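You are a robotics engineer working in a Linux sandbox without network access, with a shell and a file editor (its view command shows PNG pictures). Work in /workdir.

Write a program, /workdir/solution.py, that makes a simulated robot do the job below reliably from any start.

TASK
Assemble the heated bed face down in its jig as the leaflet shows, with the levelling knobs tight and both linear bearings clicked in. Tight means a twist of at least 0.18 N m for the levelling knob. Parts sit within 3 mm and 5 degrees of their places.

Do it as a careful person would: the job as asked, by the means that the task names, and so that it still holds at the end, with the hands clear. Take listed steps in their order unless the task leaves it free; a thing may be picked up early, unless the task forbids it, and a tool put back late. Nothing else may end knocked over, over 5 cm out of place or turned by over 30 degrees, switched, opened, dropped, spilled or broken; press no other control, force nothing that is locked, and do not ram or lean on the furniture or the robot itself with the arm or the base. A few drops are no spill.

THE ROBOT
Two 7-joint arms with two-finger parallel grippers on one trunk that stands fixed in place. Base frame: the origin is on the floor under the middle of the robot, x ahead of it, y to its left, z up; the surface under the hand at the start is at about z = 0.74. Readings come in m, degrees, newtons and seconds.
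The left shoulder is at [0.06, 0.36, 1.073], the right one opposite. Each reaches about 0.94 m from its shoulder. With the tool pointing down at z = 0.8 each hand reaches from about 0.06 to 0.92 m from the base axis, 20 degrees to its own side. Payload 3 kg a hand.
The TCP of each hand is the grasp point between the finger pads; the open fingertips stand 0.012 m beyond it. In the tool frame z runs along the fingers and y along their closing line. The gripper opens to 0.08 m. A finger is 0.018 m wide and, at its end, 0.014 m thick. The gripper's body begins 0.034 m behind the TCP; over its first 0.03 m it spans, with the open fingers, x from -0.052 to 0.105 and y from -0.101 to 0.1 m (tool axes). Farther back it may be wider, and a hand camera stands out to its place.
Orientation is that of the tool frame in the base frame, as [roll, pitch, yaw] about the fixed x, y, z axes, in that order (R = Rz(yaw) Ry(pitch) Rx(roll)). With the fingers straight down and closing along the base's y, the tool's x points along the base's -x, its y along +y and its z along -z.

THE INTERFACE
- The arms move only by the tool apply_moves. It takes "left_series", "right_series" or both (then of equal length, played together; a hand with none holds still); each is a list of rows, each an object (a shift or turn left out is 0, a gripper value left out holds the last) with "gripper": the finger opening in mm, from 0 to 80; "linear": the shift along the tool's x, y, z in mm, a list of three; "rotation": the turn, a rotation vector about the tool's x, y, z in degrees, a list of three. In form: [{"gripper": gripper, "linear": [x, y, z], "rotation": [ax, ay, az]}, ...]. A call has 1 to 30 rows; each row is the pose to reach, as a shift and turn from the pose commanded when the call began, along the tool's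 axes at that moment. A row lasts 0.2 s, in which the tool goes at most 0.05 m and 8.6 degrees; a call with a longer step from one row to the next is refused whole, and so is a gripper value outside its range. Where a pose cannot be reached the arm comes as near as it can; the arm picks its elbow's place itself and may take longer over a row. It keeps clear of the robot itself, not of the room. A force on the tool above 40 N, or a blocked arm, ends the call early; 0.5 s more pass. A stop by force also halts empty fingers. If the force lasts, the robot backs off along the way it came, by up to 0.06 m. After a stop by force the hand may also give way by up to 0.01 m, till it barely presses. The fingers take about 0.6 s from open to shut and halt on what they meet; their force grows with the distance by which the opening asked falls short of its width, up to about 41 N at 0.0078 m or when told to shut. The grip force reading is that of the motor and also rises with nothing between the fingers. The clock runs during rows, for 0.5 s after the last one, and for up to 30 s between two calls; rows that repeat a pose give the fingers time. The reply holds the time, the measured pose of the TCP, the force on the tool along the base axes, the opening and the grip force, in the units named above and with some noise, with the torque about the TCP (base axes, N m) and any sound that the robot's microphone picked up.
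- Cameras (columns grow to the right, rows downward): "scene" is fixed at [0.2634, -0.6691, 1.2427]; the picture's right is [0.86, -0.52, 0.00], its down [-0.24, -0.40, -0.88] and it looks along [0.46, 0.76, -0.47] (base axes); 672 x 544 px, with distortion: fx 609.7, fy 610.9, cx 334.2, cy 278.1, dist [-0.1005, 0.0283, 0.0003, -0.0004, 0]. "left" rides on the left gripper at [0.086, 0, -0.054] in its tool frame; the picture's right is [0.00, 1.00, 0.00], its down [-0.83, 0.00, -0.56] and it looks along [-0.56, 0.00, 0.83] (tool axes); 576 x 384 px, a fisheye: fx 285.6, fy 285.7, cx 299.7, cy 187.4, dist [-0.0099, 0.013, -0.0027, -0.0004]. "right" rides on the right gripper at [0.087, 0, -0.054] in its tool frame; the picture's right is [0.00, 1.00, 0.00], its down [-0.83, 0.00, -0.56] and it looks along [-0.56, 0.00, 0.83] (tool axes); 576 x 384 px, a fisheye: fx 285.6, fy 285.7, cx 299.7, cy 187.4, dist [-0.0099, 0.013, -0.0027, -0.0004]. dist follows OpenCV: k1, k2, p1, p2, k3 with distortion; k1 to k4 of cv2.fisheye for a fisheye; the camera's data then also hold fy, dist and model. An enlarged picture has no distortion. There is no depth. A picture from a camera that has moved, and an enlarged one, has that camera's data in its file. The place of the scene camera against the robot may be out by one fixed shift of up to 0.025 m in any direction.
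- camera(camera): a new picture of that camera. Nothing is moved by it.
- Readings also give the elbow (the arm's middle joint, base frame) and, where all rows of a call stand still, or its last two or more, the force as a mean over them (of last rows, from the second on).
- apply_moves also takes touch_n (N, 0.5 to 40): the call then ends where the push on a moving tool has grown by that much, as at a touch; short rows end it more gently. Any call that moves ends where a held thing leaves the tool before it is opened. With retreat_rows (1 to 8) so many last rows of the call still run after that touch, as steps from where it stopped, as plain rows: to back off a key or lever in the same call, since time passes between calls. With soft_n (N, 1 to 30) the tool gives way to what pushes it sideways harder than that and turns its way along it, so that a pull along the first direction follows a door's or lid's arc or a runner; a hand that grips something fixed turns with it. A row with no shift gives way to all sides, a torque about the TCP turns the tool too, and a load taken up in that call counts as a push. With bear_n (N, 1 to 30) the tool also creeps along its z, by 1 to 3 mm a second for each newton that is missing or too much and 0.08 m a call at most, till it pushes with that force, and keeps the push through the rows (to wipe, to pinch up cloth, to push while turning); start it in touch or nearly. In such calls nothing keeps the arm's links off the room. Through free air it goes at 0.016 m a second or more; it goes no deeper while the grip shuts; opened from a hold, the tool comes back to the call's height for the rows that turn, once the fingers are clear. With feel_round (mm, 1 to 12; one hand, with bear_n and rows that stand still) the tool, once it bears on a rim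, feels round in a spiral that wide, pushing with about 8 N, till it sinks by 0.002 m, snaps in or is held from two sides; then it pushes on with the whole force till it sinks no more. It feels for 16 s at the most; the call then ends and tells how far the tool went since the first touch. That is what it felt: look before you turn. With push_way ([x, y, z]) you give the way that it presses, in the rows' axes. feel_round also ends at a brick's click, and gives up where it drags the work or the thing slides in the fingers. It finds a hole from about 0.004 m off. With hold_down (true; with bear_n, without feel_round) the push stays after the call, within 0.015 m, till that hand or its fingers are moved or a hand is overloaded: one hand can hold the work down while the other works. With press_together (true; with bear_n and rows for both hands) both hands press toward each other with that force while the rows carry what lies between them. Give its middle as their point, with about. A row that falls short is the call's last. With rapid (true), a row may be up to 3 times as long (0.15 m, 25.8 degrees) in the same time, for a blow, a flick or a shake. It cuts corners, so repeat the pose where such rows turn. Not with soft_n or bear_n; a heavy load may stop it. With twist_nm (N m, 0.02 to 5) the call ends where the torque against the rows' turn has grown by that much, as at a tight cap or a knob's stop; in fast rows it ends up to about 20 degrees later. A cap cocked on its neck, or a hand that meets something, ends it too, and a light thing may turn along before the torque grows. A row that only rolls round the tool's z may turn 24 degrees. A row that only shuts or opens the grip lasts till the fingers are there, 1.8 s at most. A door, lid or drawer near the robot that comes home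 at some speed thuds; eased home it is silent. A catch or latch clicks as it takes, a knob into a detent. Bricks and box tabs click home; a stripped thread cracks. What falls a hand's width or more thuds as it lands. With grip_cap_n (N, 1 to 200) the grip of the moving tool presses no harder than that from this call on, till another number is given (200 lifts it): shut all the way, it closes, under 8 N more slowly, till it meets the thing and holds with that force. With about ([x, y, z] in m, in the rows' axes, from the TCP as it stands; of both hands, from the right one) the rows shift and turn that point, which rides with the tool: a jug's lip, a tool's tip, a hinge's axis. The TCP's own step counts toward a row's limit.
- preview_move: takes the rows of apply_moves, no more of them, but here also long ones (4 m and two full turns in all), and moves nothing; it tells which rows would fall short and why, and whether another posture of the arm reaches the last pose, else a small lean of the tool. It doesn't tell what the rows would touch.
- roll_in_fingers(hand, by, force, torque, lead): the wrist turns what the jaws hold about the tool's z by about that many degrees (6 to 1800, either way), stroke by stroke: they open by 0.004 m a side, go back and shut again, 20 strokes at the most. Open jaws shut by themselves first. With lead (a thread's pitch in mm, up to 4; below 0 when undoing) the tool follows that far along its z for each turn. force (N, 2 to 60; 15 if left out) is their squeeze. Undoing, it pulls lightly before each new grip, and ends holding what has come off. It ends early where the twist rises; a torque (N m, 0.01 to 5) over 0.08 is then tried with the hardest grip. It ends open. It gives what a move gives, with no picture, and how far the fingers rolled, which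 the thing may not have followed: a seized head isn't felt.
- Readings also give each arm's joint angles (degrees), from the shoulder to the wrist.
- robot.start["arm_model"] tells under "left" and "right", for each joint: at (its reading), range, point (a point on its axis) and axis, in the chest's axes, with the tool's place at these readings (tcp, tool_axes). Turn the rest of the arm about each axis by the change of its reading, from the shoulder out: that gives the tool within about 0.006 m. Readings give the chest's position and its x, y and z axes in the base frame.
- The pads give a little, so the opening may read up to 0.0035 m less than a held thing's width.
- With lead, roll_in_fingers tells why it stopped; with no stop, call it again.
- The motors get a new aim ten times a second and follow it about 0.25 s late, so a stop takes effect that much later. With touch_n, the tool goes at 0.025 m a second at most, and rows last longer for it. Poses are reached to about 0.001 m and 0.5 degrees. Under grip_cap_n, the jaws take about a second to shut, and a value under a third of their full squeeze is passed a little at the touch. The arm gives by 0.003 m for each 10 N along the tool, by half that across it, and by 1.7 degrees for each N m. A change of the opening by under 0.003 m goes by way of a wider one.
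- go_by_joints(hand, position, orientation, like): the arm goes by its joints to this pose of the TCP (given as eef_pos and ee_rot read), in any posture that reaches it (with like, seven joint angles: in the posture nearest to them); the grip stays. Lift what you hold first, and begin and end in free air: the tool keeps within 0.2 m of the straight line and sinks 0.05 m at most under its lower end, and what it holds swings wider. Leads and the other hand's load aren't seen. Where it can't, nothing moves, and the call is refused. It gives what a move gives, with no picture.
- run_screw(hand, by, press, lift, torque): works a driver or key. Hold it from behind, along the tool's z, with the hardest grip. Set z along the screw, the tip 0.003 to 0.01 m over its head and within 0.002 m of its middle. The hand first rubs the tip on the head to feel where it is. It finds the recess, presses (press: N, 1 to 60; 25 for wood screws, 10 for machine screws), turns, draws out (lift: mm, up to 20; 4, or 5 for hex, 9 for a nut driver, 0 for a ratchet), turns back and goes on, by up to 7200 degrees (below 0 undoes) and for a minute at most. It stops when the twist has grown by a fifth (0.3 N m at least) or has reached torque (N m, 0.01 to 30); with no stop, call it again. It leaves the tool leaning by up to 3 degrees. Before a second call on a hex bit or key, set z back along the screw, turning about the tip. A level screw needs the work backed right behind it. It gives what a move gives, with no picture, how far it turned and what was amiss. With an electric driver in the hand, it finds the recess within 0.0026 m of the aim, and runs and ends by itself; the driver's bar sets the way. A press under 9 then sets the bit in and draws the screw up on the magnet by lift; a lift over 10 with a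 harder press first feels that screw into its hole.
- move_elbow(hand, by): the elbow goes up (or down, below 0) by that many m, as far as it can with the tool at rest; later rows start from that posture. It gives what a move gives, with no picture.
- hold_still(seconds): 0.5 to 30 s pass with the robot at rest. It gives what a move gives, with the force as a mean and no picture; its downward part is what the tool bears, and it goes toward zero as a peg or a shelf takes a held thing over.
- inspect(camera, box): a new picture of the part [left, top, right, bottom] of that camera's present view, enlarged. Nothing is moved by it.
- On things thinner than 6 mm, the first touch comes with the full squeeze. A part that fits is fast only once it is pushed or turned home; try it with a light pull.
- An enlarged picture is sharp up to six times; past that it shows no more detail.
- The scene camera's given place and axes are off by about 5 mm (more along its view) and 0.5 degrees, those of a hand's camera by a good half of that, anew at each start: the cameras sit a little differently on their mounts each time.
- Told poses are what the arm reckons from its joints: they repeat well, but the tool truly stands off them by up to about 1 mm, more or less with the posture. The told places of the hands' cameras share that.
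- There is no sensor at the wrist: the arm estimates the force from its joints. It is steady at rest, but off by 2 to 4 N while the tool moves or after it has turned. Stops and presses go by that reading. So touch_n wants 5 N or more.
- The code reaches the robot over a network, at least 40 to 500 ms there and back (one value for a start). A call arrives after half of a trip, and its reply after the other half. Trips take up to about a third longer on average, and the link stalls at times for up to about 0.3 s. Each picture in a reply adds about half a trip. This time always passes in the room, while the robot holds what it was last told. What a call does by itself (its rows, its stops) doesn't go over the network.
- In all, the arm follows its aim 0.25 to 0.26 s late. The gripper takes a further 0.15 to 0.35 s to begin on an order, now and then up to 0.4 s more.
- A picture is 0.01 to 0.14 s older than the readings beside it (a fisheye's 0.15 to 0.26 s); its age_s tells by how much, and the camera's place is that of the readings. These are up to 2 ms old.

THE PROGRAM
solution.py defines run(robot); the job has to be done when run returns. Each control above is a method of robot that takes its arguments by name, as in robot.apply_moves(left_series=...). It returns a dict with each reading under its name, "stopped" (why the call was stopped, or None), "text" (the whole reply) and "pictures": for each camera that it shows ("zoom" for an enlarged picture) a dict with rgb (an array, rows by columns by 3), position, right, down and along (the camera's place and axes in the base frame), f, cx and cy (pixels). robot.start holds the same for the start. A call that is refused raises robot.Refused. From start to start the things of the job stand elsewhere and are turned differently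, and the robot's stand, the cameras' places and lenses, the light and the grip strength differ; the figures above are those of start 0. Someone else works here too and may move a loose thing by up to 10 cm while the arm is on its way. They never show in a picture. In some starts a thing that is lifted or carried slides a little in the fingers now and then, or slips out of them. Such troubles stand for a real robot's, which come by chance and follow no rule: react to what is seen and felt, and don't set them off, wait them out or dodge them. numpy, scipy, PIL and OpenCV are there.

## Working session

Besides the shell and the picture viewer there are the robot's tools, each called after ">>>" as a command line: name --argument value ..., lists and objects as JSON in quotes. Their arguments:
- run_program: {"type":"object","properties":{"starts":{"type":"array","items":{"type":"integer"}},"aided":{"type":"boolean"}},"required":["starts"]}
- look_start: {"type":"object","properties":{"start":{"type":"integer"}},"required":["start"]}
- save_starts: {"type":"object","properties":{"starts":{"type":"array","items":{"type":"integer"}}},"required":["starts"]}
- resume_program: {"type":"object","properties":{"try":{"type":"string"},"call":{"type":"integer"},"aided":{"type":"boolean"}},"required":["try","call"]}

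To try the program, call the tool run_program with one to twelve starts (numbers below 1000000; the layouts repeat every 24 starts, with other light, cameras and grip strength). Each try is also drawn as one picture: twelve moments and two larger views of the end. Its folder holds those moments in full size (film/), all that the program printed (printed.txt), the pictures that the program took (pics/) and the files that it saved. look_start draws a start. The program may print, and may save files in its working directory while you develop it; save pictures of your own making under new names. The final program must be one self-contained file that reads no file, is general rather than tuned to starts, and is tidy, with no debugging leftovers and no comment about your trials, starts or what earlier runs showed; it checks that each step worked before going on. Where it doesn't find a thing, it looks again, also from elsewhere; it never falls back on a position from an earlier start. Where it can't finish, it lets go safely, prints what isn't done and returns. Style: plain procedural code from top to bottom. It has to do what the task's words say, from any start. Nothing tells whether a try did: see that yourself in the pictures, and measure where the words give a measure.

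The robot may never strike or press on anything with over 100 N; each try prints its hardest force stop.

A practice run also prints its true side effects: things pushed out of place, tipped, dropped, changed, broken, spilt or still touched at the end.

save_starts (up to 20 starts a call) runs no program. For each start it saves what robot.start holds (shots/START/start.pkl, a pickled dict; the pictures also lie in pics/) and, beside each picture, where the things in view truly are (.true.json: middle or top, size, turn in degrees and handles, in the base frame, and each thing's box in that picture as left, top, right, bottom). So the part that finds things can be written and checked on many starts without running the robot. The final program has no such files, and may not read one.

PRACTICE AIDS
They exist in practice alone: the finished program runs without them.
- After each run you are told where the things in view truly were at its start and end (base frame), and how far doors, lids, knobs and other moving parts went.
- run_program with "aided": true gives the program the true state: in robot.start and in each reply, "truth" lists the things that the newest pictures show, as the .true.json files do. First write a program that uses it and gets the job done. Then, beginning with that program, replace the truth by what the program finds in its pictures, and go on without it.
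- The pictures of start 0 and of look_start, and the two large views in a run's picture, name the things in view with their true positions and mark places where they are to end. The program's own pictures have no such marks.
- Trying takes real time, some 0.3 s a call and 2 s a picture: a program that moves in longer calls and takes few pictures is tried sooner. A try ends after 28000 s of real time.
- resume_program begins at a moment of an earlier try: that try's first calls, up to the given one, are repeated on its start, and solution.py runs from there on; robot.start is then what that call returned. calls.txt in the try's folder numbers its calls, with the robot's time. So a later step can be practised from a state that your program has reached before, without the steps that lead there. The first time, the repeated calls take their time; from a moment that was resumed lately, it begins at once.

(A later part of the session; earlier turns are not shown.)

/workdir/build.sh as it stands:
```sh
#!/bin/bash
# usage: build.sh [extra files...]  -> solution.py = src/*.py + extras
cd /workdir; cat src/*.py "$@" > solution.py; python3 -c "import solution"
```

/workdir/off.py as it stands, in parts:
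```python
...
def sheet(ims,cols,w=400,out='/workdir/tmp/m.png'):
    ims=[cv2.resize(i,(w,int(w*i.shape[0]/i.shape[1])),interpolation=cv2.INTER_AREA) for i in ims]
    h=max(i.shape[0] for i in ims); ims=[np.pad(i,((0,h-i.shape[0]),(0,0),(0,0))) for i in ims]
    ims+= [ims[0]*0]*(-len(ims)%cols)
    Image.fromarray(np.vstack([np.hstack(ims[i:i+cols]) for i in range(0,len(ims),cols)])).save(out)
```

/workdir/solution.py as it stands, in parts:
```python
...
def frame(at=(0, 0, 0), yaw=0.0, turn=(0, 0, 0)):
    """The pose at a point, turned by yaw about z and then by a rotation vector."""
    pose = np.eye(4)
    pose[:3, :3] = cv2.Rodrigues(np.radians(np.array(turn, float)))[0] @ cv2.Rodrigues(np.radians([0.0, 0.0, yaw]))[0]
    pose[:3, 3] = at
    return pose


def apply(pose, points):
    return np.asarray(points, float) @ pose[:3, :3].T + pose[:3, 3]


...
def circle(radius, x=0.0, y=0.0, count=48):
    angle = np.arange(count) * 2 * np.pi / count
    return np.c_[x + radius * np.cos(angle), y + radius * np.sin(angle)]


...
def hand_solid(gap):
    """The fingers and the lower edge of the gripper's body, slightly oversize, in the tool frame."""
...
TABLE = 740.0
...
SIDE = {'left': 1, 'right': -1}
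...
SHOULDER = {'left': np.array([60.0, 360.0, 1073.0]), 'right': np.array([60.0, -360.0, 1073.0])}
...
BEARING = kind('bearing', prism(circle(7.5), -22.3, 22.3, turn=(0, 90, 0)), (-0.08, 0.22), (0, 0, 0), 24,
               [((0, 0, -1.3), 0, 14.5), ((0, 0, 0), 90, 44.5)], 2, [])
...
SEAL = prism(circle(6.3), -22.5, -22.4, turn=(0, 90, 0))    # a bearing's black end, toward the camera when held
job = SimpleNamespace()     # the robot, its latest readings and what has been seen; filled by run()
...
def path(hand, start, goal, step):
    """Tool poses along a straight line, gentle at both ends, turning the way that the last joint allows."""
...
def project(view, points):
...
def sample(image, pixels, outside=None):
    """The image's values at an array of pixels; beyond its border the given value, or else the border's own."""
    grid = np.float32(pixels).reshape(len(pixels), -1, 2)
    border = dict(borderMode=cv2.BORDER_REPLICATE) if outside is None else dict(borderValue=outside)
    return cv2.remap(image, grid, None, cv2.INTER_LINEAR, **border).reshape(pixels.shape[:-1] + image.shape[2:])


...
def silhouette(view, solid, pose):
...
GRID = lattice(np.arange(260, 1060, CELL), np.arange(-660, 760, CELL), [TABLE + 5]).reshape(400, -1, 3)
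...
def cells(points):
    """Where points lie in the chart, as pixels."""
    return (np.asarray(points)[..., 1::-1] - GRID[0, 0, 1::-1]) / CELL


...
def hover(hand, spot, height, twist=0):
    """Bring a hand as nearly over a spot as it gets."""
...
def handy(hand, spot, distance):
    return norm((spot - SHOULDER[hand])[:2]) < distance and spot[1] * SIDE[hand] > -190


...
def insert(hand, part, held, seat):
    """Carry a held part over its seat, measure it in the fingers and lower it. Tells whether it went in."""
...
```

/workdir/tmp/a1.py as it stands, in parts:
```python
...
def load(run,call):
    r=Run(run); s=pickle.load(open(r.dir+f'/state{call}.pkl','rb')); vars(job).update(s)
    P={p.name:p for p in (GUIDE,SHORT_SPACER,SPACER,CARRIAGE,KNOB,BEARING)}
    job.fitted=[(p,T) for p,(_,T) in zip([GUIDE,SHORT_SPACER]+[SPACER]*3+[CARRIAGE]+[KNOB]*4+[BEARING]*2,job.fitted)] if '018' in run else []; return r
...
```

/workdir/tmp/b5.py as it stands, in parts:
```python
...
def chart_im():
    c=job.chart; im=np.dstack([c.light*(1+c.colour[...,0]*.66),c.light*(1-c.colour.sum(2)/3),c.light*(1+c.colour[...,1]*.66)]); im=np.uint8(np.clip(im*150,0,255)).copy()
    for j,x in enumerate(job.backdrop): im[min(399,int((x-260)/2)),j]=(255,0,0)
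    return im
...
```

```bash
cd /workdir && cat src/f_take.py src/g_fit.py
```

```text
# ---------------------------------------------------------------- taking a part

LEANS = (0, 15, 32, -20, -35, -48)      # at the extremes the camera or the gripper's body is as low as the fingertips
SIDESTEPS = ((0, 0), (-12, 0), (12, 0), (0, -14), (0, 14), (0, -27), (0, 27))   # (roll, shift along the closing line)
DRAG = 60
# Where a fingertip finds a hold on a part that lies flat, and the yaw along which it can then push.
HOOKS = {KNOB.name: [((-1, 0, 11), 0)],
         BEARING.name: [((-15, -11, 5), 90), ((15, -11, 5), 90), ((-26, 0, 5), 0)],
         GUIDE.name: [((-30, 5, 11), 0), ((-30, 5, 11), 180), ((-30, -13, 5), 90), ((-30, 24, 5), -90)]}


def relief():
    """A chart of how high things stand over the table, or may stand where they are not known."""
    image = clutter(job.chart) * np.where(abs(GRID[..., 1] - job.bed[1, 3]) < 520, 42, 75)
    image = np.where(floor_at(GRID) > TABLE, floor_at(GRID) - TABLE, image)
    known = [apply(job.bed, [(x, y, SCREW_TOP)]) for x, y in SCREWS]
    known += [apply(pose, (CLIPS if part is CARRIAGE else part.solid).edges[:, 0]) for part, pose in job.fitted]
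    points, tops = np.concatenate(known), np.zeros_like(image)
    np.maximum.at(tops, tuple(np.int32(cells(points) + 0.5).T[::-1]), points[:, 2] - TABLE + 6)
    return cv2.GaussianBlur(np.float32(np.maximum(image, maximum_filter(tops, 5))), (0, 0), 1.0)


def crowding(heights, pose, opening):
    """About how many of the hand's lowest points would be inside something."""
    points = apply(pose, hand_points(opening))
    return np.clip((TABLE + sample(heights, cells(points), 75) - points[:, 2]) / 8, 0, 1).sum()


def righting(held):
    """The lean of the tool that brings a held part nearest to upright, and the tilt that is then left."""
    lean = np.clip(heading((-held[2, 2], -held[0, 2])), min(LEANS), max(LEANS))
    return lean, tilt(gripping((0, 0, 0), 0, lean) @ held)


def plan_grip(hand, fitter, part, pose, failed):
    """The best grip of a hand on a part as it lies, given the tool poses that have failed, or None.

    It is ready if the part can be fitted with it; otherwise it serves to bring the part nearer or to right it.
    """
    heights, floor, options = relief(), lowest(part.solid, pose), []
    for twin, (point, yaw, width), lean, (roll, shift) in product(part.twins, part.grips, LEANS, SIDESTEPS):
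        lying, opening = pose @ twin, width + 10 + 2 * abs(shift)
        across, contact = (lying @ gripping(point, yaw))[:3, 1], apply(lying, point)
        ready = (hand, (point, yaw, width), lean, roll, shift) == (fitter, part.grips[0], 0, 0, 0) and tilt(lying) < 8
        centred = lying @ part.hold if ready else gripping(contact, heading(across) - 90, lean, roll)
        points = hand_points(opening)
        lift = max(0, max(floor + 1, contact[2] - 6.5) - apply(centred, points)[:, 2].min())
        grip, held = raised(centred, lift) @ frame((0, shift, 0)), inv(raised(centred, lift)) @ lying
        if opening <= 80 and lift < 8.5 and abs(across[2]) < 0.5 and reachable(hand, grip) and leeway(grip, points) > 3:
            x, y, z = apply(held, part.solid.edges[:, 0]).T
            under_fingers = np.any((abs(x) < 9) & (z < 11) & (abs(abs(y) - width / 2 - 11) < 7))
            cost = (crowding(heights, grip, opening) + 10 * under_fingers + 3 * (not ready) + 3 * abs(across[2])
                    + righting(held)[1] / 6 + abs(lean) / 25 + abs(roll) * width / 50 + 1.6 * abs(shift) ** 0.5
                    + strain(hand, grip) ** 2 / 2 + max(0, stretch(hand, grip) - 705) / 10
                    + max(0, 15 - leeway(grip, points)) / 8
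                    + 4 * sum(norm((grip - other)[:3] * (20, 20, 20, 1)) < 10 for other in failed))
            options.append((cost, SimpleNamespace(hand=hand, pose=grip, lying=lying, held=held, width=width,
                                                  opening=opening, ready=ready)))
    return min(options, key=itemgetter(0))[1] if options else None


def pick(hand, part, grip):
    """Look at a part once more from above a planned grip, take it and lift it. Tells whether it is held."""
    if not travel(hand, raised(grip.pose, max(58, 1.35 * part.radius))):
        return False
    pose, share = measure_loose(look_at(hand, apply(grip.lying, part.middle), part.radius + 14), part, grip.lying)
    if share < 0.6:
        return False
    goal = pose @ inv(grip.lying) @ grip.pose
    play(hand, [grip.opening])
    if fly(hand, raised(goal, 22)):
        creep(hand, goal)
    if norm((tool(hand) - goal)[:3, 3]) < 4.5:
        play(hand, [0], grip_cap_n=200)
        if abs(gap(hand) - grip.width) < 3.5 and fly(hand, cruising(raised(goal, 20)), step=20) and holding(hand):
            return True
    let_go(hand, grip.opening)
    return False


def plan_hook(hand, part, pose):
    """The two tool poses between which a corner of the shut fingers hooks a part and draws it along, or None."""
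    heights, points, stances, options = relief(), hand_points(0), [], []
    for twist, lean, roll in product(range(-140, 41, 5), range(-48, 41, 8), range(-28, 29, 4)):
        stance = gripping((0, 0, 0), heading(pose[:3, 3] - SHOULDER[hand]) + SIDE[hand] * twist, lean, roll)
        tips, body = apply(stance, points[points[:, 2] > 0]), apply(stance, points[points[:, 2] < 0])
        corner = tips[tips[:, 2].argmin()]
        if min(abs(lean), abs(roll)) > 10:
            stances.append((frame(-corner) @ stance, body[:, 2].min() - corner[2]))
    for twin, (point, yaw) in product(part.twins, HOOKS.get(part.name, [])):
        spots = apply(pose @ twin @ frame(point, yaw), [(0, 0, 0), (DRAG, 0, 0)])
        farther = np.diff(norm(spots - SHOULDER[hand], axis=1))[0]
        for stance, clearance in stances if farther < 12 and tilt(pose) < 15 else []:
            ends = [frame(spot) @ stance for spot in spots]
            if all(reachable(hand, end) for end in ends):
                margin = min(15, 719 - stretch(hand, ends[0]), spots[0, 2] + clearance - TABLE,
                             *[leeway(end, points) for end in ends])
                if margin > 1:
                    options.append((sum(crowding(heights, end, 0) for end in ends) + farther / 5 - margin,
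                                    [raised(end, -2) for end in ends]))
    return min(options, key=itemgetter(0))[1] if options else None


def plan_pinch(hand, part, pose):
    """The two tool poses between which the fingers, at the arm's full reach, draw a part by its near side, or None."""
    lane = frame((*SHOULDER[hand][:2], TABLE), heading(apply(pose, part.middle) - SHOULDER[hand]))
    out = apply(inv(lane) @ pose, part.solid.edges[:, 0])[:, 0]
    for x in np.arange(out.mean(), out.min() + 3, -2):
        ends = [lane @ gripping((x - back, 0, 10.5), 180, min(LEANS)) for back in (0, DRAG)]
        if all(reachable(hand, end) and leeway(end, hand_points(80)) > 1 for end in ends):
            return ends
    return None


def drag(hand, part, pose):
    """Draw a part that no grip reaches a little way over the table: nearer, or clear of a leaflet."""
    pinch = plan_pinch(hand, part, pose)
    start, end = pinch or plan_hook(hand, part, pose) or (None, None)
    if start is None:
        return
    play(hand, [70 if pinch else 0])
    if travel(hand, raised(start, 22)) and creep(hand, start, 14):
        play(hand, [0] if pinch else [frame((x, y, 0)) @ start for x, y in circle(3, count=10) if part is KNOB])
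        play(hand, path(hand, start, end, 3.5) + [end], touch_n=14)
    let_go(hand)


def plan_set_down(hand, fitter, part, held):
    """A tool pose that sets a held part down on a free spot, as upright as can be and handy for the fitter."""
    heights, lean, options = relief(), righting(held)[0], []
    room = cv2.distanceTransform(np.uint8((heights < 12) & (floor_at(GRID) == TABLE)), cv2.DIST_L2, 5) * CELL
    spots = lattice(range(400, 640, 20), range(-400, 401, 20), [TABLE + 10])
    spots = spots[[all(handy(h, spot, 700) for h in (hand, fitter)) for spot in spots]]
    cramp = np.maximum(0, part.radius + 60 - sample(room, cells(spots))) / 6
    cramp += norm(spots - tool(hand)[:3, 3], axis=1) / 300
    for k, yaw in product(np.argsort(cramp)[:15], range(0, 360, 15)):
        pose = gripping(spots[k], yaw, lean)
        pose = raised(pose, TABLE - min(lowest(part.solid, pose @ held), apply(pose, hand_points(0))[:, 2].min() - 1))
        if reachable(hand, pose):
            awkward = min(strain(fitter, pose @ held @ twin @ part.hold) for twin in part.twins[:12])
            options.append((cramp[k] + crowding(heights, pose, gap(hand) + 10) + strain(hand, pose) / 2
                            + 2 * awkward ** 2, pose))
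    if not options:
        raise Unfinished(f'there is no free spot for the {part.name}')
    return min(options, key=itemgetter(0))[1]


def set_down(hand, fitter, part, held):
    """Set a held part down on a free spot, which is looked at from above first."""
    seen = measure_held(hand, part, held)
    held = held if seen is None else seen
    load = apply(held, part.solid.edges[::20, 0])
    for _ in range(3):
        goal = plan_set_down(hand, fitter, part, held)
        if not travel(hand, cruising(goal), load):
            break
        paint_chart(look(hand), (part, tool(hand) @ held))
        if sample(relief(), cells(apply(goal, load)), 75).max() < 20:
            if fly(hand, raised(goal, 24), step=20):
                creep(hand, raised(goal, -1))
            let_go(hand)
            return
    put_down(hand)


def put_down(hand):
    """Lower what a hand may hold till it rests, and let go."""
    if holding(hand):
        creep(hand, raised(job.aim[hand], TABLE - tool(hand)[2, 3]), 7, 2)
    let_go(hand)


def handy(hand, spot, distance):
    return norm((spot - SHOULDER[hand])[:2]) < distance and spot[1] * SIDE[hand] > -190


def best_spot(part, fitter, misses):
    """The chart's most promising place for a part, given the places where taking one has failed, or None."""
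    rated = [(min(score, 0.4) - 0.18 * sum(norm(spot - miss) < 20 for miss in misses), spot)
             for score, spot in spot_parts(part)]
    rated = [(score + 0.15 * (floor_at(spot) > TABLE) - norm(spot - SHOULDER[fitter]) / 5000, spot)
             for score, spot in rated if score > 0.1]
    return max(rated, key=itemgetter(0))[1] if rated else None


def take(fitter, part):
    """Get a part of a kind into the fitter's hand, in the grip for fitting it. Gives its pose in the tool frame."""
    misses, failed, height = [], [], 85 + 0.9 * part.radius
    for _ in range(30):
        spot = best_spot(part, fitter, misses)
        if spot is None or len(misses) > 5:
            survey()
            misses = []
            continue
        nearer = min(SIDE, key=lambda h: norm(spot - SHOULDER[h]))
        hand = fitter if handy(fitter, spot, 780) else nearer
        view = glance(hand, spot, height)
        pose = locate(hand, part, spot)
        misses.append(spot)
        if pose is None:
            continue
        wipe_chart(view, part, pose)
        grip = plan_grip(hand, fitter, part, pose, failed) or plan_grip(OTHER[hand], fitter, part, pose, failed)
        if grip is None:
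            if floor_at(spot) == TABLE:
                drag(nearer, part, pose)
            survey()
            continue
        if not pick(grip.hand, part, grip):
            failed.append(grip.pose)
        elif grip.ready:
            return grip.held
        else:
            set_down(grip.hand, fitter, part, grip.held)
            misses.pop()
        glance(grip.hand, tool(grip.hand)[:3, 3], height)
    raise Unfinished(f'no {part.name} could be found and taken')


def retrieve_bearing(hand, before):
    """Put a bearing that has fallen on the assembly back on the table, given views from before its fall."""
    failed = []
    for _ in range(4):
        pose = spot_stray(before, overlook(hand))
        grip = None if pose is None else plan_grip(hand, None, BEARING, pose, failed)
        if grip is None:
            return
        if pick(hand, BEARING, grip):
            set_down(hand, hand, BEARING, grip.held)
        failed.append(grip.pose)


# ---------------------------------------------------------------- fitting a part

def plan_seat(part, place):
    """The hand that fits a part at a place on the bed, and that place turned as suits the hand."""
    options = []
    for hand, twin in product(SIDE, part.twins):
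        pose = job.bed @ place @ twin @ part.hold
        room = leeway(pose, hand_points(50))
        if tilt(twin) < 1 and reachable(hand, pose) and room > 0:
            cost = (3 * (hand == 'right') + strain(hand, pose) + max(0, 25 - room) / 8
                    + max(0, stretch(hand, pose) - 711))
            options.append((cost, hand, place @ twin))
    if not options:
        raise Unfinished(f'no hand reaches the place of the {part.name}')
    return min(options, key=itemgetter(0))[1:]


def height_over(hand, pose):
    return tool(hand)[2, 3] - pose[2, 3]


def stir(hand, end, radius):
    """Circle over a tool pose with a light push, so that a part which rests on a rim finds its way in."""
    pressed = raised(end, height_over(hand, end) - 4)
    play(hand, [pressed] + [frame((x, y, 0)) @ pressed for x, y in circle(radius, count=10)] + [pressed])


def sink(hand, end, stages):
    """Lower a held part to a tool pose by stages, each a little past a height at which it may catch."""
    for height in stages:
        for radius in (1.5, 2.2, 3.0, None):
            creep(hand, raised(end, height))
            if height_over(hand, end) < max(height, 1.3) + 1.5:
                break
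            if radius is None or not holding(hand):
                return False
            stir(hand, end, radius)
        end = frame((*(tool(hand) - end)[:2, 3], 0)) @ end
    return holding(hand)


def click_in(hand, end):
    """Press a held bearing into its clips till it is heard to snap in."""
    for depth, radius in ((2.5, 0), (5, 1.2), (5, 2.0), (9, 0)):
        creep(hand, raised(end, -depth), 8 + depth)
        if radius and holding(hand) and not clicked():
            stir(hand, end, radius)
        if clicked() or not holding(hand):
            break
    return clicked()


def clicked():
    """Whether a bearing was heard to snap in, and not to pop out again."""
    return max(job.heard.rfind('snap'), job.heard.rfind('click')) > job.heard.rfind('pop')


def entry_height(part, seat):
    """The height over its seat at which a part meets the screw or the clips."""
    return 10 if part is BEARING else job.bed[2, 3] + SCREW_TOP - seat[2, 3]


def insert(hand, part, held, seat):
    """Carry a held part over its seat, measure it in the fingers and lower it. Tells whether it went in."""
    entry = entry_height(part, seat)
    for _ in range(3):
        if not travel(hand, cruising(raised(seat @ inv(held), entry + 12)), apply(held, part.solid.edges[::20, 0])):
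            return False
        held = measure_held(hand, part, held) if holding(hand) else None
        if held is None or not within(part, held @ part.hold, 7, 10):
            return False
        end = seat @ inv(held)
        if not fly(hand, raised(end, entry + 4), step=10):
            return False
        if part is BEARING:
            went_in = click_in(hand, end)
        elif part is KNOB:
            went_in = sink(hand, raised(end, THREAD), [3.5, -2.5])
        elif part is SHORT_SPACER:  # the fingers stay above the cable channel; it slides down the rest by itself
            went_in = sink(hand, end, [entry - 5, 10])
        else:
            went_in = sink(hand, end, [entry - 5.5, -2.5])
        if went_in or not holding(hand):
            return went_in
    return False


def tighten(hand, seat, height):
    """Run the knob between the fingers down its screw from a height. Tells whether it stood the twist that is tight.

    The squeeze is limited, so the fingers slip before the thread suffers. The torque reading has an offset that
    changes with the arm's posture, so the twist is taken as what goes when the fingers open, over several strokes.
    """
    def free(angle):
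        pose = seat @ KNOB.hold @ frame(yaw=angle)
        return strain(hand, pose) < 1.2 and leeway(pose, hand_points(50)) > 3

    def rolled(start, end, rate, height, drop=0.0):
        shares = np.linspace(0, 1, int(abs(end - start) / rate - 0.01) + 2)[1:]
        return [raised(axis, height - s * drop) @ frame(yaw=start + s * (end - start)) for s in shares]

    def tight():
        return sum(twist >= TIGHT for twist in twists[-6:]) >= 4

    first = -30 * len(list(takewhile(free, range(-30, -151, -30))))
    last = max(first + 30, 30 * len(list(takewhile(free, range(30, min(first + 181, 151), 30)))))
    axis, twists = seat @ KNOB.hold, []
    axis[:2, 3] = tool(hand)[:2, 3]
    play(hand, [tool(hand), 56, *path(hand, tool(hand), raised(axis, height), 5)])
    while len(twists) < 24 and not tight():
        back = rolled(heading((inv(axis) @ job.aim[hand])[:3, 0]), first, 15, height)
        if not (play(hand, [*back, back[-1], 0], grip_cap_n=30) and holding(hand)):
            return False
        stroke = min(last - first, max(height / PITCH * 360 + 1, 35 + 10 * (len(twists) % 3)))
        drop = min(stroke / 360 * PITCH, height)
        turned = play(hand, rolled(first, first + stroke, 15 if height else 10, height - 1, drop))
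        height, shut = height - drop, job.readings[hand + '_ft_torque'][2]
        play(hand, [56])
        if height <= 0:
            twists.append(shut - job.readings[hand + '_ft_torque'][2])
        elif not turned:
            return False
    if 'crack' in job.heard:
        raise Unfinished('a thread was heard to strip')
    return tight()


def bring(hand, part, seat):
    """Fetch a part, put it in its seat and let go. Tells whether it was felt or heard to go home."""
    held = take(hand, part)
    home = insert(hand, part, held, seat)
    if home and part is KNOB:
        home = tighten(hand, seat, THREAD)
    elif not home and holding(hand):
        fly(hand, cruising(raised(tool(hand), 10)), step=10)
        set_down(hand, hand, part, held)
        return False
    let_go(hand)
    return home


def mend(hand, part, pose, seat):
    """Take hold of a part that is on its place but not home, and finish it. Tells whether it went home."""
    height = pose[2, 3] - seat[2, 3]
    grip = (raised(seat, height) if len(part.twins) > 2 else pose) @ part.hold
    play(hand, [part.grips[0][2] + 8])
    home = fly(hand, raised(grip, 22)) and creep(hand, grip) and play(hand, [0]) and holding(hand)
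    if home and part is KNOB:
        home = tighten(hand, seat, np.clip(height, 0, THREAD))
    elif home and part is BEARING:
        home = click_in(hand, seat @ part.hold)
    elif home:
        home = insert(hand, part, inv(part.hold), seat)
    let_go(hand)
    return home


def fit_part(part, place):
    """Fit one part at a place on the bed and check it."""
    hand, place = plan_seat(part, place)
    before = overlook(hand) if part is BEARING else None
    pose, job.heard = None, ''
    for _ in range(7):
        measure_bed(hand)
        seat = job.bed @ place
        home = bring(hand, part, seat) if pose is None else mend(hand, part, pose, seat)
        pose = measure_fitted(hand, part, seat)
        fast = clicked() if part is BEARING else home or part is not KNOB
        if pose is not None and fast and within(part, inv(seat) @ pose, 2.8, 4.5):
            job.fitted.append((part, seat))
            return
        if pose is None:
            if part is BEARING:
                retrieve_bearing(hand, before)
            survey()
    raise Unfinished(f'the {part.name} would not go in')


# ---------------------------------------------------------------- the job

def find_bed():
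    for _ in range(3):
        survey()
        pose = spot_bed()
        if pose is not None:
            job.bed = pose
            job.backdrop = spot_backdrop()
            return
    raise Unfinished('the jig is not found')


def run(robot):
    job.robot, job.readings, job.heard = robot, dict(robot.start), ''
    job.aim = {hand: tool(hand) for hand in SIDE}
    job.lens = {hand: robot.start['pictures'][hand] for hand in SIDE}
    job.wood = {hand: np.float32(np.median(job.lens[hand]['rgb'][20:200, 100:480], axis=(0, 1))) for hand in SIDE}
    job.mount = {hand: MOUNT for hand in SIDE}
    job.bed, job.backdrop, job.fitted, job.surveys = frame(), GRID[-1, :, 0], [], 0

    steps = [(GUIDE, frame((*SCREWS[0], 3), -90)), (SHORT_SPACER, frame((*SCREWS[0], 6)))]
    steps += [(SPACER, frame((x, y, 3))) for x, y in SCREWS[1:]]
    steps += [(CARRIAGE, frame((0, 0, 21), -90))]
    steps += [(KNOB, frame((x, y, 24))) for x, y in SCREWS]
    steps += [(BEARING, frame((x, 0, 34.5), -90)) for x in (37, -37)]
    try:
        find_bed()
        hand = plan_seat(*steps[0])[0]
        align_camera(hand)
        for part, place in steps:
            fit_part(part, place)
        measure_bed(hand)
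        print('The heated bed is assembled.')
    except (Unfinished, robot.Refused) as reason:
        print(f'Stopped: {reason}. Not done:', ', '.join(part.name for part, _ in steps[len(job.fitted):]))
        for hand in SIDE:
            job.aim[hand] = tool(hand)
            put_down(hand)
    for hand in SIDE:
        park(hand)
```

```bash
cd /workdir && cat tmp/b5.py tmp/a1.py; grep -v cands runs/024_start9/trace.txt | tail -50 | cut -c1-220
```

```text
import sys; sys.path.insert(0,'/workdir/tmp')
from a1 import *
from multiprocessing import Pool
def chart_im():
    c=job.chart; im=np.dstack([c.light*(1+c.colour[...,0]*.66),c.light*(1-c.colour.sum(2)/3),c.light*(1+c.colour[...,1]*.66)]); im=np.uint8(np.clip(im*150,0,255)).copy()
    for j,x in enumerate(job.backdrop): im[min(399,int((x-260)/2)),j]=(255,0,0)
    return im
PARTS=[GUIDE,SPACER,KNOB,BEARING]
def one(a):
    i,x,y,yaw=a; part=PARTS[i]; pose=frame((x,y,0),yaw)@frame(-part.middle); pose=raised(pose,TABLE-lowest(part.solid,pose))
    spot=np.array([x,y,745]); nearer=min(SIDE,key=lambda h:norm(spot-SHOULDER[h]))
    if plan_grip(nearer,'left',part,pose,[]) or plan_grip(OTHER[nearer],'left',part,pose,[]): return 0
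    if plan_pinch(nearer,part,pose): return 1
    return 2 if plan_hook(nearer,part,pose) else 3
if __name__=='__main__':
  ims=[]; rng=np.random.default_rng(0); cv2.setNumThreads(0)
  for run in ('023_start9','023_start39'):
    r=load(run,33); im=chart_im(); A=[]
    free=cv2.distanceTransform(np.uint8(GRID[...,0]<job.backdrop),cv2.DIST_L2,5)*2+5
    while len(A)<260:
        i,x,y=rng.integers(4),rng.uniform(270,960),job.bed[1,3]+rng.uniform(-480,380)
        D=min(norm((np.array([x,y,0])-s)[:2]) for s in SHOULDER.values()); f=free[int((x-260)/2),int((y+660)/2)]
        if D<892 and f>PARTS[i].radius+20 and (D>820 or f<90 or D<380): A.append((i,x,y,rng.uniform(0,360)))
    with Pool(8) as p: R=p.map(one,A)
    for a,k in zip(A,R):
        cv2.circle(im,tuple(np.int32(cells([a[1],a[2],0])).tolist()),3,[(0,160,0),(0,0,255),(255,160,0),(255,0,0)][k],-1)
        if k==3: print(run,PARTS[a[0]].name,np.round(a[1:]),round(min(norm((np.array([a[1],a[2],0])-s)[:2]) for s in SHOULDER.values())))
    ims.append(im[::-1,::-1])
  sheet(ims,1,1000)
import sys,time; sys.path.insert(0,'/workdir')
from off import *
def load(run,call):
    r=Run(run); s=pickle.load(open(r.dir+f'/state{call}.pkl','rb')); vars(job).update(s)
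    P={p.name:p for p in (GUIDE,SHORT_SPACER,SPACER,CARRIAGE,KNOB,BEARING)}
    job.fitted=[(p,T) for p,(_,T) in zip([GUIDE,SHORT_SPACER]+[SPACER]*3+[CARRIAGE]+[KNOB]*4+[BEARING]*2,job.fitted)] if '018' in run else []; return r
if __name__=='__main__':
  ims=[]
  for run,call,part,ks,spot in (('018_start29',951,KNOB,(298,299),(614,96,745)),('018_start35',853,KNOB,(268,269),(650,172,745)),('018_start3',310,SPACER,(136,122),(638,112,745)),('018_start29',116,SHORT_SPACER,(69,55),(748,120,745))):
    r=load(run,call); vs=[r.view(k) for k in ks]; t=time.time()
    pose,q=match_askew(vs,part,np.array(spot,float))
    if part is KNOB: pose=face_up(vs,pose)
    print(run,apply(pose,part.middle),tilt(pose),q,time.time()-t); ims+=[draw(v,[(part.solid,pose)]) for v in vs]
  sheet(ims,4,330)
  > plan_pinch(left, knob, [884.  496.  739.5]y15t0) -> ([878.9 495.1 755.2]y9t132, [819.7 485.4 755.2]y9t132)
#26 41 l drag<drag<take [827.1 486.  843.8] F=[-1  0 -1] Tz=-0.03 g=70.0/0 q=-5,-2 
#27 47 l fly<cross<travel [872.3 494.1 816. ] F=[-1 -2  0] Tz=0.18 g=70.0/0 q=6,-120 
#28 49 l fly<cross<travel [879.1 494.7 777.5] F=[ 0 -1 -1] Tz=0.26 g=70.0/0 q=-7,-125 
#29 52 l creep<drag<drag [878.8 494.9 755.2] F=[ 0 -1  0] Tz=-0.02 g=70.0/0 q=-8,-125 
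#30 54 l drag<drag<take [878.8 495.  755.1] F=[ 0 -1  0] Tz=0.1 g=38.4/30 q=-8,-125 
#31 59 l drag<drag<take [819.7 484.8 758.5] F=[2 1 6] Tz=-0.06 g=38.4/31 q=-30,-122 
#32 60 l let_go<drag<drag [819.5 484.7 758.8] F=[2 1 2] Tz=-0.24 g=42.5/0 q=-29,-121 
#33 62 l fly<let_go<drag [819.9 484.9 814. ] F=[-1  1  0] Tz=0.0 g=42.5/0 q=-27,-120 
#34 64 l let_go<drag<drag [819.9 485.  813.9] F=[-1  1  0] Tz=0.1 g=79.9/0 q=-27,-120 
  > drag(left, knob, [884.  496.  739.5]y15t0) -> None
  AFTER [([0.825, 0.486, 0.747], -135.0, 0)]
#35 70 l fly<cross<park [530.2 534.6 964.4] F=[1 2 1] Tz=-0.2 g=79.9/0 q=19,-38 
#36 71 l fly<cross<park [500.3 540.1 979.9] F=[1 2 2] Tz=-0.25 g=79.9/0 q=18,-24 
#37 75 r fly<cross<travel [429.7 -99.4 980.6] F=[-2 -1  4] Tz=-0.01 g=79.9/0 q=22,32 
#39 78 r fly<cross<travel [ 719.5 -100.3  979.2] F=[-2  0  3] Tz=0.06 g=79.9/0 q=14,26 
#41 82 r fly<cross<travel [ 720.1 -380.   980.5] F=[-1  1  3] Tz=-0.01 g=79.9/0 q=8,1 
#43 85 r fly<cross<travel [ 429.6 -399.2  980. ] F=[0 1 3] Tz=0.05 g=79.9/0 q=6,-8 
#45 88 r fly<cross<park [ 499.4 -540.2  980.4] F=[-2  1  4] Tz=-0.05 g=79.9/0 q=-4,-22 
#46 90 l fly<cross<travel [430.2 499.9 979.7] F=[1 2 2] Tz=-0.53 g=79.9/0 q=17,-27 
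#48 93 l fly<cross<travel [720.2 480.  980. ] F=[0 2 0] Tz=-0.37 g=79.9/0 q=22,-3 
#50 96 l fly<cross<travel [720.2 199.9 979.5] F=[1 2 0] Tz=-0.2 g=79.9/0 q=27,23 
#52 100 l fly<cross<travel [430.  199.9 979.3] F=[0 3 0] Tz=-0.42 g=79.9/0 q=33,12 
#54 104 l fly<cross<travel [825.8 486.8 844. ] F=[1 2 1] Tz=-0.18 g=79.9/0 q=14,5 
  > match(.., knob, [826. 486. 745.]) -> (0.78, [825.2 486.8 740. ]y10t0)
  > face_up((..), [825.2 486.8 740. ]y10t0) -> [825.2 486.8 740. ]y10t0
  fit6 pic24 refine<measure_loose at=[824.9 486.4 739.7] d=[-0.3 -0.4 -0.2  0.   0.   5.2] q=0.97
  fit7 pic24 refine<measure_loose at=[824.9 486.4 739.7] d=[-0.3 -0.3 -0.2  0.   0.  15. ] q=0.95
  fit8 pic24 refine<measure_loose at=[824.9 486.4 739.8] d=[-0.3 -0.4 -0.2  0.   0.  -4.8] q=0.98
  > plan_grip(left, left, knob, [824.9 486.4 739.8]y15t0, ()) -> pose=[824.9 486.4 753.8]y135t180 held=[-0.  0. 14.]y-180t180 opening=49.50 ready=True
#57 109 l fly<cross<travel [824.7 487.  812.5] F=[1 2 1] Tz=-0.29 g=79.9/0 q=23,-45 
  fit9 pic25 refine<measure_loose at=[825.8 485.6 739.2] d=[ 0.8 -0.8 -0.5  0.   0.  -0.7] q=0.99
  fit10 pic25 refine<measure_loose at=[825.8 485.6 739.2] d=[ 0.8 -0.8 -0.5  0.   0.   9.3] q=0.99
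  fit11 pic25 refine<measure_loose at=[825.7 485.6 739.2] d=[  0.8  -0.8  -0.5   0.    0.  -10.6] q=0.99
#59 111 l pick<take<fit_part [824.7 486.9 812.5] F=[1 2 1] Tz=-0.35 g=50.0/0 q=23,-45 
#60 112 l fly<pick<take [825.9 485.6 775.1] F=[1 2 1] Tz=-0.32 g=50.0/0 q=22,-46 
#61 115 l creep<pick<take [825.5 486.3 753.6] F=[ 0 -1  0] Tz=0.27 g=50.0/0 q=22,-46 
#62 117 l pick<take<fit_part [825.5 486.2 753. ] F=[ 1 -1  0] Tz=0.25 g=38.8/31 q=22,-46 
#63 119 l fly<pick<take [825.4 486.1 812.5] F=[0 0 0] Tz=0.19 g=38.8/31 q=22,-46 
  > pick(left, knob, pose=[824.9 486.4 753.8]y135t180 held=[-0.  0. 14.]y-180t180 opening=49.50 ready=True) -> True
#64 126 l creep<put_down [825.7 486.2 754.6] F=[ 0 -1  0] Tz=0.04 g=38.8/31 q=21,-46 
#65 128 l creep<put_down [826.3 486.6 752.9] F=[0 0 0] Tz=-0.1 g=38.8/31 q=21,-46 !! stopped in row 4 (left hand): touch
#66 130 l let_go<put_down [825.6 485.9 753.1] F=[0 1 0] Tz=-0.05 g=42.8/0 q=21,-46 
#67 132 l fly<let_go<put_down [825.8 486.  808.1] F=[-1  2 -1] Tz=-0.06 g=42.8/0 q=22,-46 
#68 133 l let_go<put_down [825.8 485.9 808. ] F=[-1  2 -1] Tz=-0.11 g=79.9/0 q=22,-46 
#69 134 r let_go<put_down [ 500.  -540.1  980.3] F=[-2  2  4] Tz=0.02 g=79.9/0 q=-4,-22 
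#70 137 r fly<let_go<put_down [ 500.  -540.1 1035.1] F=[-2  0  3] Tz=-0.07 g=79.9/0 q=-4,-22 
#71 138 r let_go<put_down [ 500.  -540.1 1034.9] F=[-1  0  4] Tz=-0.08 g=79.9/0 q=-4,-22 
#72 141 l fly<cross<park [500.  538.7 980.9] F=[0 3 0] Tz=-0.14 g=79.9/0 q=20,-24 
#73 143 r fly<cross<park [ 500.3 -540.4  980. ] F=[-3  0  5] Tz=0.14 g=79.9/0 q=-4,-22 
```

```bash
cd /workdir && ./build.sh && cat off.py | head -60 && cat > tmp/c1.py <<'E'
import sys; sys.path.insert(0,'/workdir/tmp')
from a1 import *
from b5 import chart_im
import solution as S
from multiprocessing import Pool
def hov(hand, spot, height, twist=0):
    got=[]
    S.travel=lambda h,p: got.append(p)
    S.hover(hand,spot,height,twist); return got[0]
def one(a):
    x,y,yaw=a; guess=frame((x,y,TABLE+7.5),yaw); spot=np.array([x,y,745])
    nearer=min(SIDE,key=lambda h:norm(spot-SHOULDER[h])); hand='left' if handy('left',spot,780) else nearer
    out=[]
    for lying in sorted((guess @ twin for twin in BEARING.twins), key=lambda pose: apply(inv(pose), SHOULDER[hand])[0]):
        T=hov(hand, apply(lying, (-100, 0, 0)), 110)
        cam=SimpleNamespace(eye=T@job.mount[hand],lens=job.lens[hand],light=np.zeros((384,576)))
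        hid=cv2.dilate(silhouette(cam, hand_solid(80), T), np.ones((3, 3), np.uint8))
        px=project(cam,apply(lying,SEAL.edges[::6,0]))
        vis=(sample(hid,px,1)==0).mean()
        s=apply(inv(lying), cam.eye[:3, 3]) - SEAL.edges[:, 0].mean(0)
        out.append((round(-s[0]/norm(s),2),round(vis,2),round(norm(s))))
    return out
if __name__=='__main__':
  ims=[]; rng=np.random.default_rng(0); cv2.setNumThreads(0)
  for run in ('023_start9','023_start39'):
    r=load(run,33); im=chart_im(); A=[]
    free=cv2.distanceTransform(np.uint8(GRID[...,0]<job.backdrop),cv2.DIST_L2,5)*2+5
    while len(A)<2500:
        x,y=rng.uniform(300,950),job.bed[1,3]+rng.uniform(-480,380)
        D=min(norm((np.array([x,y,0])-s)[:2]) for s in SHOULDER.values()); f=free[int((x-260)/2),int((y+660)/2)]
        if D<892 and f>40: A.append((x,y,rng.uniform(0,180)))
    with Pool(8) as p: R=p.map(one,A)
    n=0
    for a,o in zip(A,R):
        ok=[c>.25 and v>.6 for c,v,d in o]
        k=0 if ok[0] else 1 if ok[1] else 3
        cv2.circle(im,tuple(np.int32(cells([a[0],a[1],0])).tolist()),2,[(0,160,0),(0,0,255),(255,160,0),(255,0,0)][k],-1)
        if k==3 and n<12: n+=1; print(run,np.round(a),o)
    ims.append(im[::-1,::-1])
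  sheet(ims,1,1000)
E
python3 tmp/c1.py | sed 's/np.float64//g'
```

```text
"""offline helpers: rebuild views of a run"""
import pickle, glob, json, re, sys, numpy as np, cv2
from PIL import Image
sys.path.insert(0,'/workdir')
src=''.join(open(f).read() for f in sorted(glob.glob('/workdir/src/*.py')))
open('/workdir/tmp/plain.py','w').write(src)
exec(compile(src,'/workdir/tmp/plain.py','exec'))
np.set_printoptions(precision=2, suppress=True, linewidth=220)
def six(T): return np.r_[T[:3, 3], turn_of(T)].round(2)
class Run:
    def __init__(s,name):
        s.dir=glob.glob(f'/workdir/runs/{name}*')[0] if not glob.glob(f'/workdir/runs/{name}') else f'/workdir/runs/{name}'
        d=pickle.load(open(s.dir+'/calls.pkl','rb')); s.start=d['start']; s.log=d['log']; s.d=d
        s.files=[f for f in sorted(glob.glob(s.dir+'/pics/*.png'),key=lambda f:int(f.split('/')[-1].split('_')[0])) if '/000_' not in f]
        rd=dict(s.start); s.pics=[]
        for name,kw,r,k,keys in s.log:
            rd={**rd,**r}
            if keys: s.pics.append((kw['camera'],rd))
        for k in ('wood','mount'):
            if k in d: setattr(job,k,d[k])
    def picture(s,k):
        f=s.files[k-1]; p=json.load(open(f[:-4]+'.json')); p['rgb']=np.array(Image.open(f).convert('RGB')); return p
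    def view(s,k):
        h,job.readings=s.pics[k-1]; s.hand=h
        return make_view(h,s.picture(k))
def draw(v,items,gamma=.75):
    im=(255*(np.asarray(v.lens['rgb'])/255)**gamma).astype(np.uint8)
    for solid,T in items:
        for p in outline(v,solid,T)[1]: cv2.circle(im,tuple(np.int32(p*16).tolist()),14,(0,255,0),-1,cv2.LINE_AA,4)
    return im
def grey(a,lo=0,hi=1): return np.repeat(np.uint8(np.clip((np.float32(a)-lo)/(hi-lo),0,1)*255)[...,None],3,2)
def sheet(ims,cols,w=400,out='/workdir/tmp/m.png'):
    ims=[cv2.resize(i,(w,int(w*i.shape[0]/i.shape[1])),interpolation=cv2.INTER_AREA) for i in ims]
    h=max(i.shape[0] for i in ims); ims=[np.pad(i,((0,h-i.shape[0]),(0,0),(0,0))) for i in ims]
    ims+= [ims[0]*0]*(-len(ims)%cols)
    Image.fromarray(np.vstack([np.hstack(ims[i:i+cols]) for i in range(0,len(ims),cols)])).save(out)multiprocessing.pool.RemoteTraceback: 
"""
Traceback (most recent call last):
  File "/workdir/tmp/c1.py", line 15, in one
    T=hov(hand, apply(lying, (-100, 0, 0)), 110)
  File "/workdir/tmp/c1.py", line 9, in hov
    S.hover(hand,spot,height,twist); return got[0]
    ~~~~~~~^^^^^^^^^^^^^^^^^^^^^^^^
  File "/workdir/solution.py", line 598, in hover
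    if stretch(hand, pose) < 700 and leeway(pose, hand_points(80)) > 15:
                                     ~~~~~~^^^^^^^^^^^^^^^^^^^^^^^
  File "/workdir/solution.py", line 277, in leeway
    return (np.interp(y, GRID[0, :, 1], job.backdrop) + 0.55 * (z - TABLE) - x).min()
                                        ^^^^^^^^^^^^
AttributeError: 'types.SimpleNamespace' object has no attribute 'backdrop'
"""

The above exception was the direct cause of the following exception:

Traceback (most recent call last):
  File "/workdir/tmp/c1.py", line 32, in <module>
    with Pool(8) as p: R=p.map(one,A)
                         ~~~~~^^^^^^^
AttributeError: 'types.SimpleNamespace' object has no attribute 'backdrop'
```

```bash
cd /workdir && sed -i 's/import solution as S/import off as S/' tmp/c1.py && python3 tmp/c1.py | sed 's/np.float64//g'
```

```text
023_start9 [302. 495.   6.] [((0.2), (1.0), 165), ((-0.03), (1.0), 160)]
023_start9 [318. 377.   3.] [((-0.05), (1.0), 158), ((-0.05), (1.0), 158)]
023_start9 [304. 422. 176.] [((0.03), (0.0), 164), ((-0.04), (1.0), 159)]
023_start9 [300. 398. 153.] [((0.22), (0.0), 173), ((0.0), (1.0), 162)]
023_start9 [308. 371. 129.] [((0.39), (0.38), 177), ((0.12), (1.0), 165)]
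023_start9 [304. 378. 122.] [((0.43), (0.33), 178), ((0.21), (1.0), 167)]
023_start9 [315. 251. 142.] [((0.13), (1.0), 161), ((-0.04), (1.0), 159)]
023_start9 [351. 295. 161.] [((0.2), (1.0), 161), ((-0.05), (1.0), 158)]
023_start9 [343. 289. 147.] [((0.24), (1.0), 164), ((-0.04), (1.0), 159)]
023_start9 [312. 376. 178.] [((-0.07), (0.0), 159), ((-0.05), (1.0), 158)]
023_start9 [308. 374.  37.] [((0.19), (0.0), 170), ((-0.0), (1.0), 162)]
023_start9 [342. 272.   2.] [((0.25), (1.0), 164), ((-0.03), (1.0), 160)]
023_start39 [313. 388. 164.] [((0.1), (0.46), 161), ((-0.03), (1.0), 156)]
023_start39 [312. 349. 148.] [((0.18), (0.29), 165), ((-0.02), (1.0), 157)]
023_start39 [ 320. -270.    8.] [((0.09), (1.0), 163), ((-0.05), (1.0), 162)]
023_start39 [328. 358. 157.] [((0.16), (1.0), 160), ((-0.03), (1.0), 156)]
023_start39 [345. 301. 173.] [((0.17), (1.0), 156), ((-0.06), (1.0), 154)]
023_start39 [312. 268. 172.] [((0.06), (1.0), 156), ((-0.05), (1.0), 154)]
023_start39 [302. 302.   9.] [((0.07), (0.0), 162), ((-0.04), (1.0), 156)]
023_start39 [331. 370. 169.] [((0.09), (1.0), 156), ((-0.05), (1.0), 155)]
023_start39 [ 309. -212.   37.] [((0.16), (1.0), 163), ((-0.06), (1.0), 161)]
023_start39 [322. 343. 156.] [((0.11), (1.0), 159), ((-0.04), (1.0), 155)]
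023_start39 [ 916. -254.   96.] [((0.22), (1.0), 268), ((0.22), (1.0), 244)]
023_start39 [356. 413.   3.] [((0.23), (1.0), 158), ((-0.05), (1.0), 154)]
```

View /workdir/tmp/m.png

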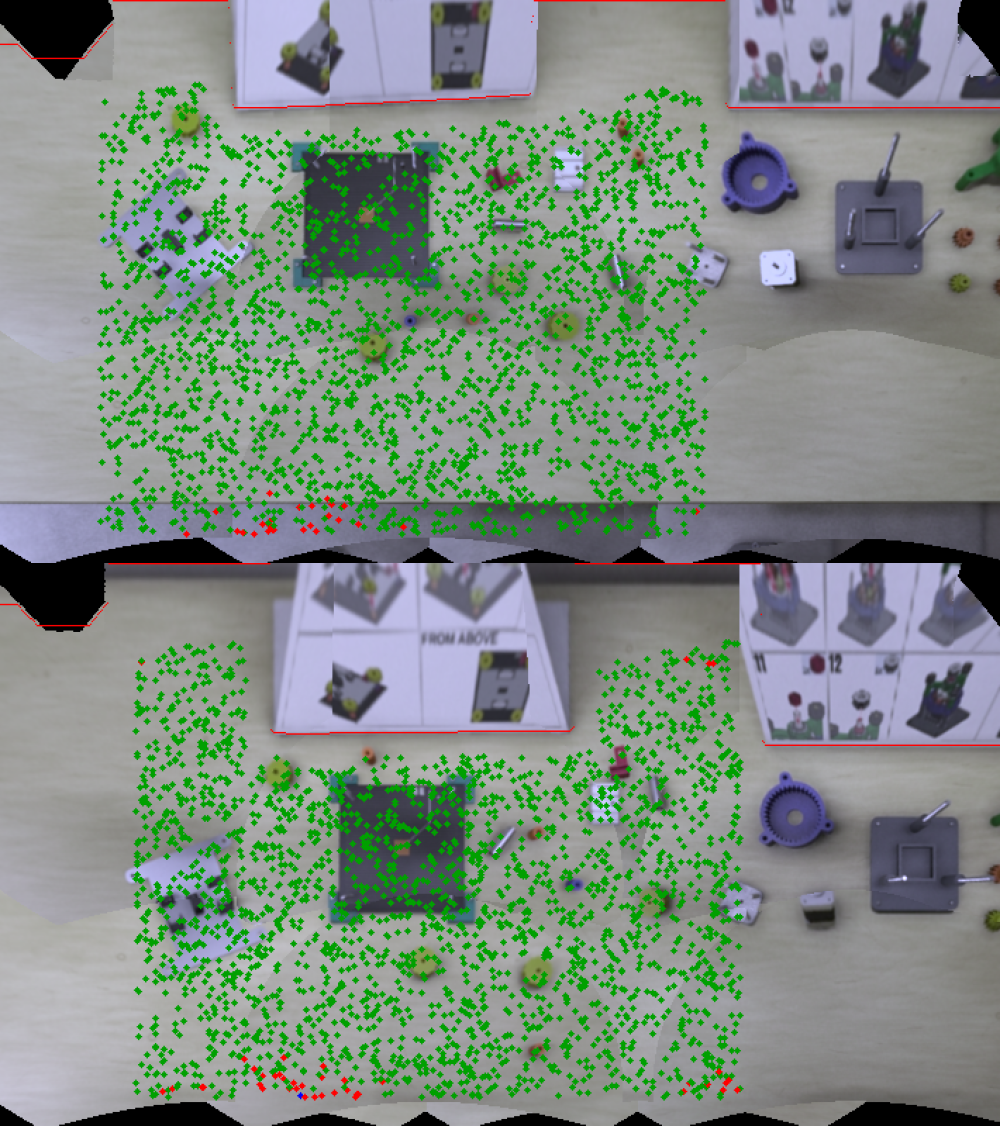

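```bash
cd /workdir && cp -r src src_v025 && ./build.sh dev/hook.py
```

```text
(no output)
```

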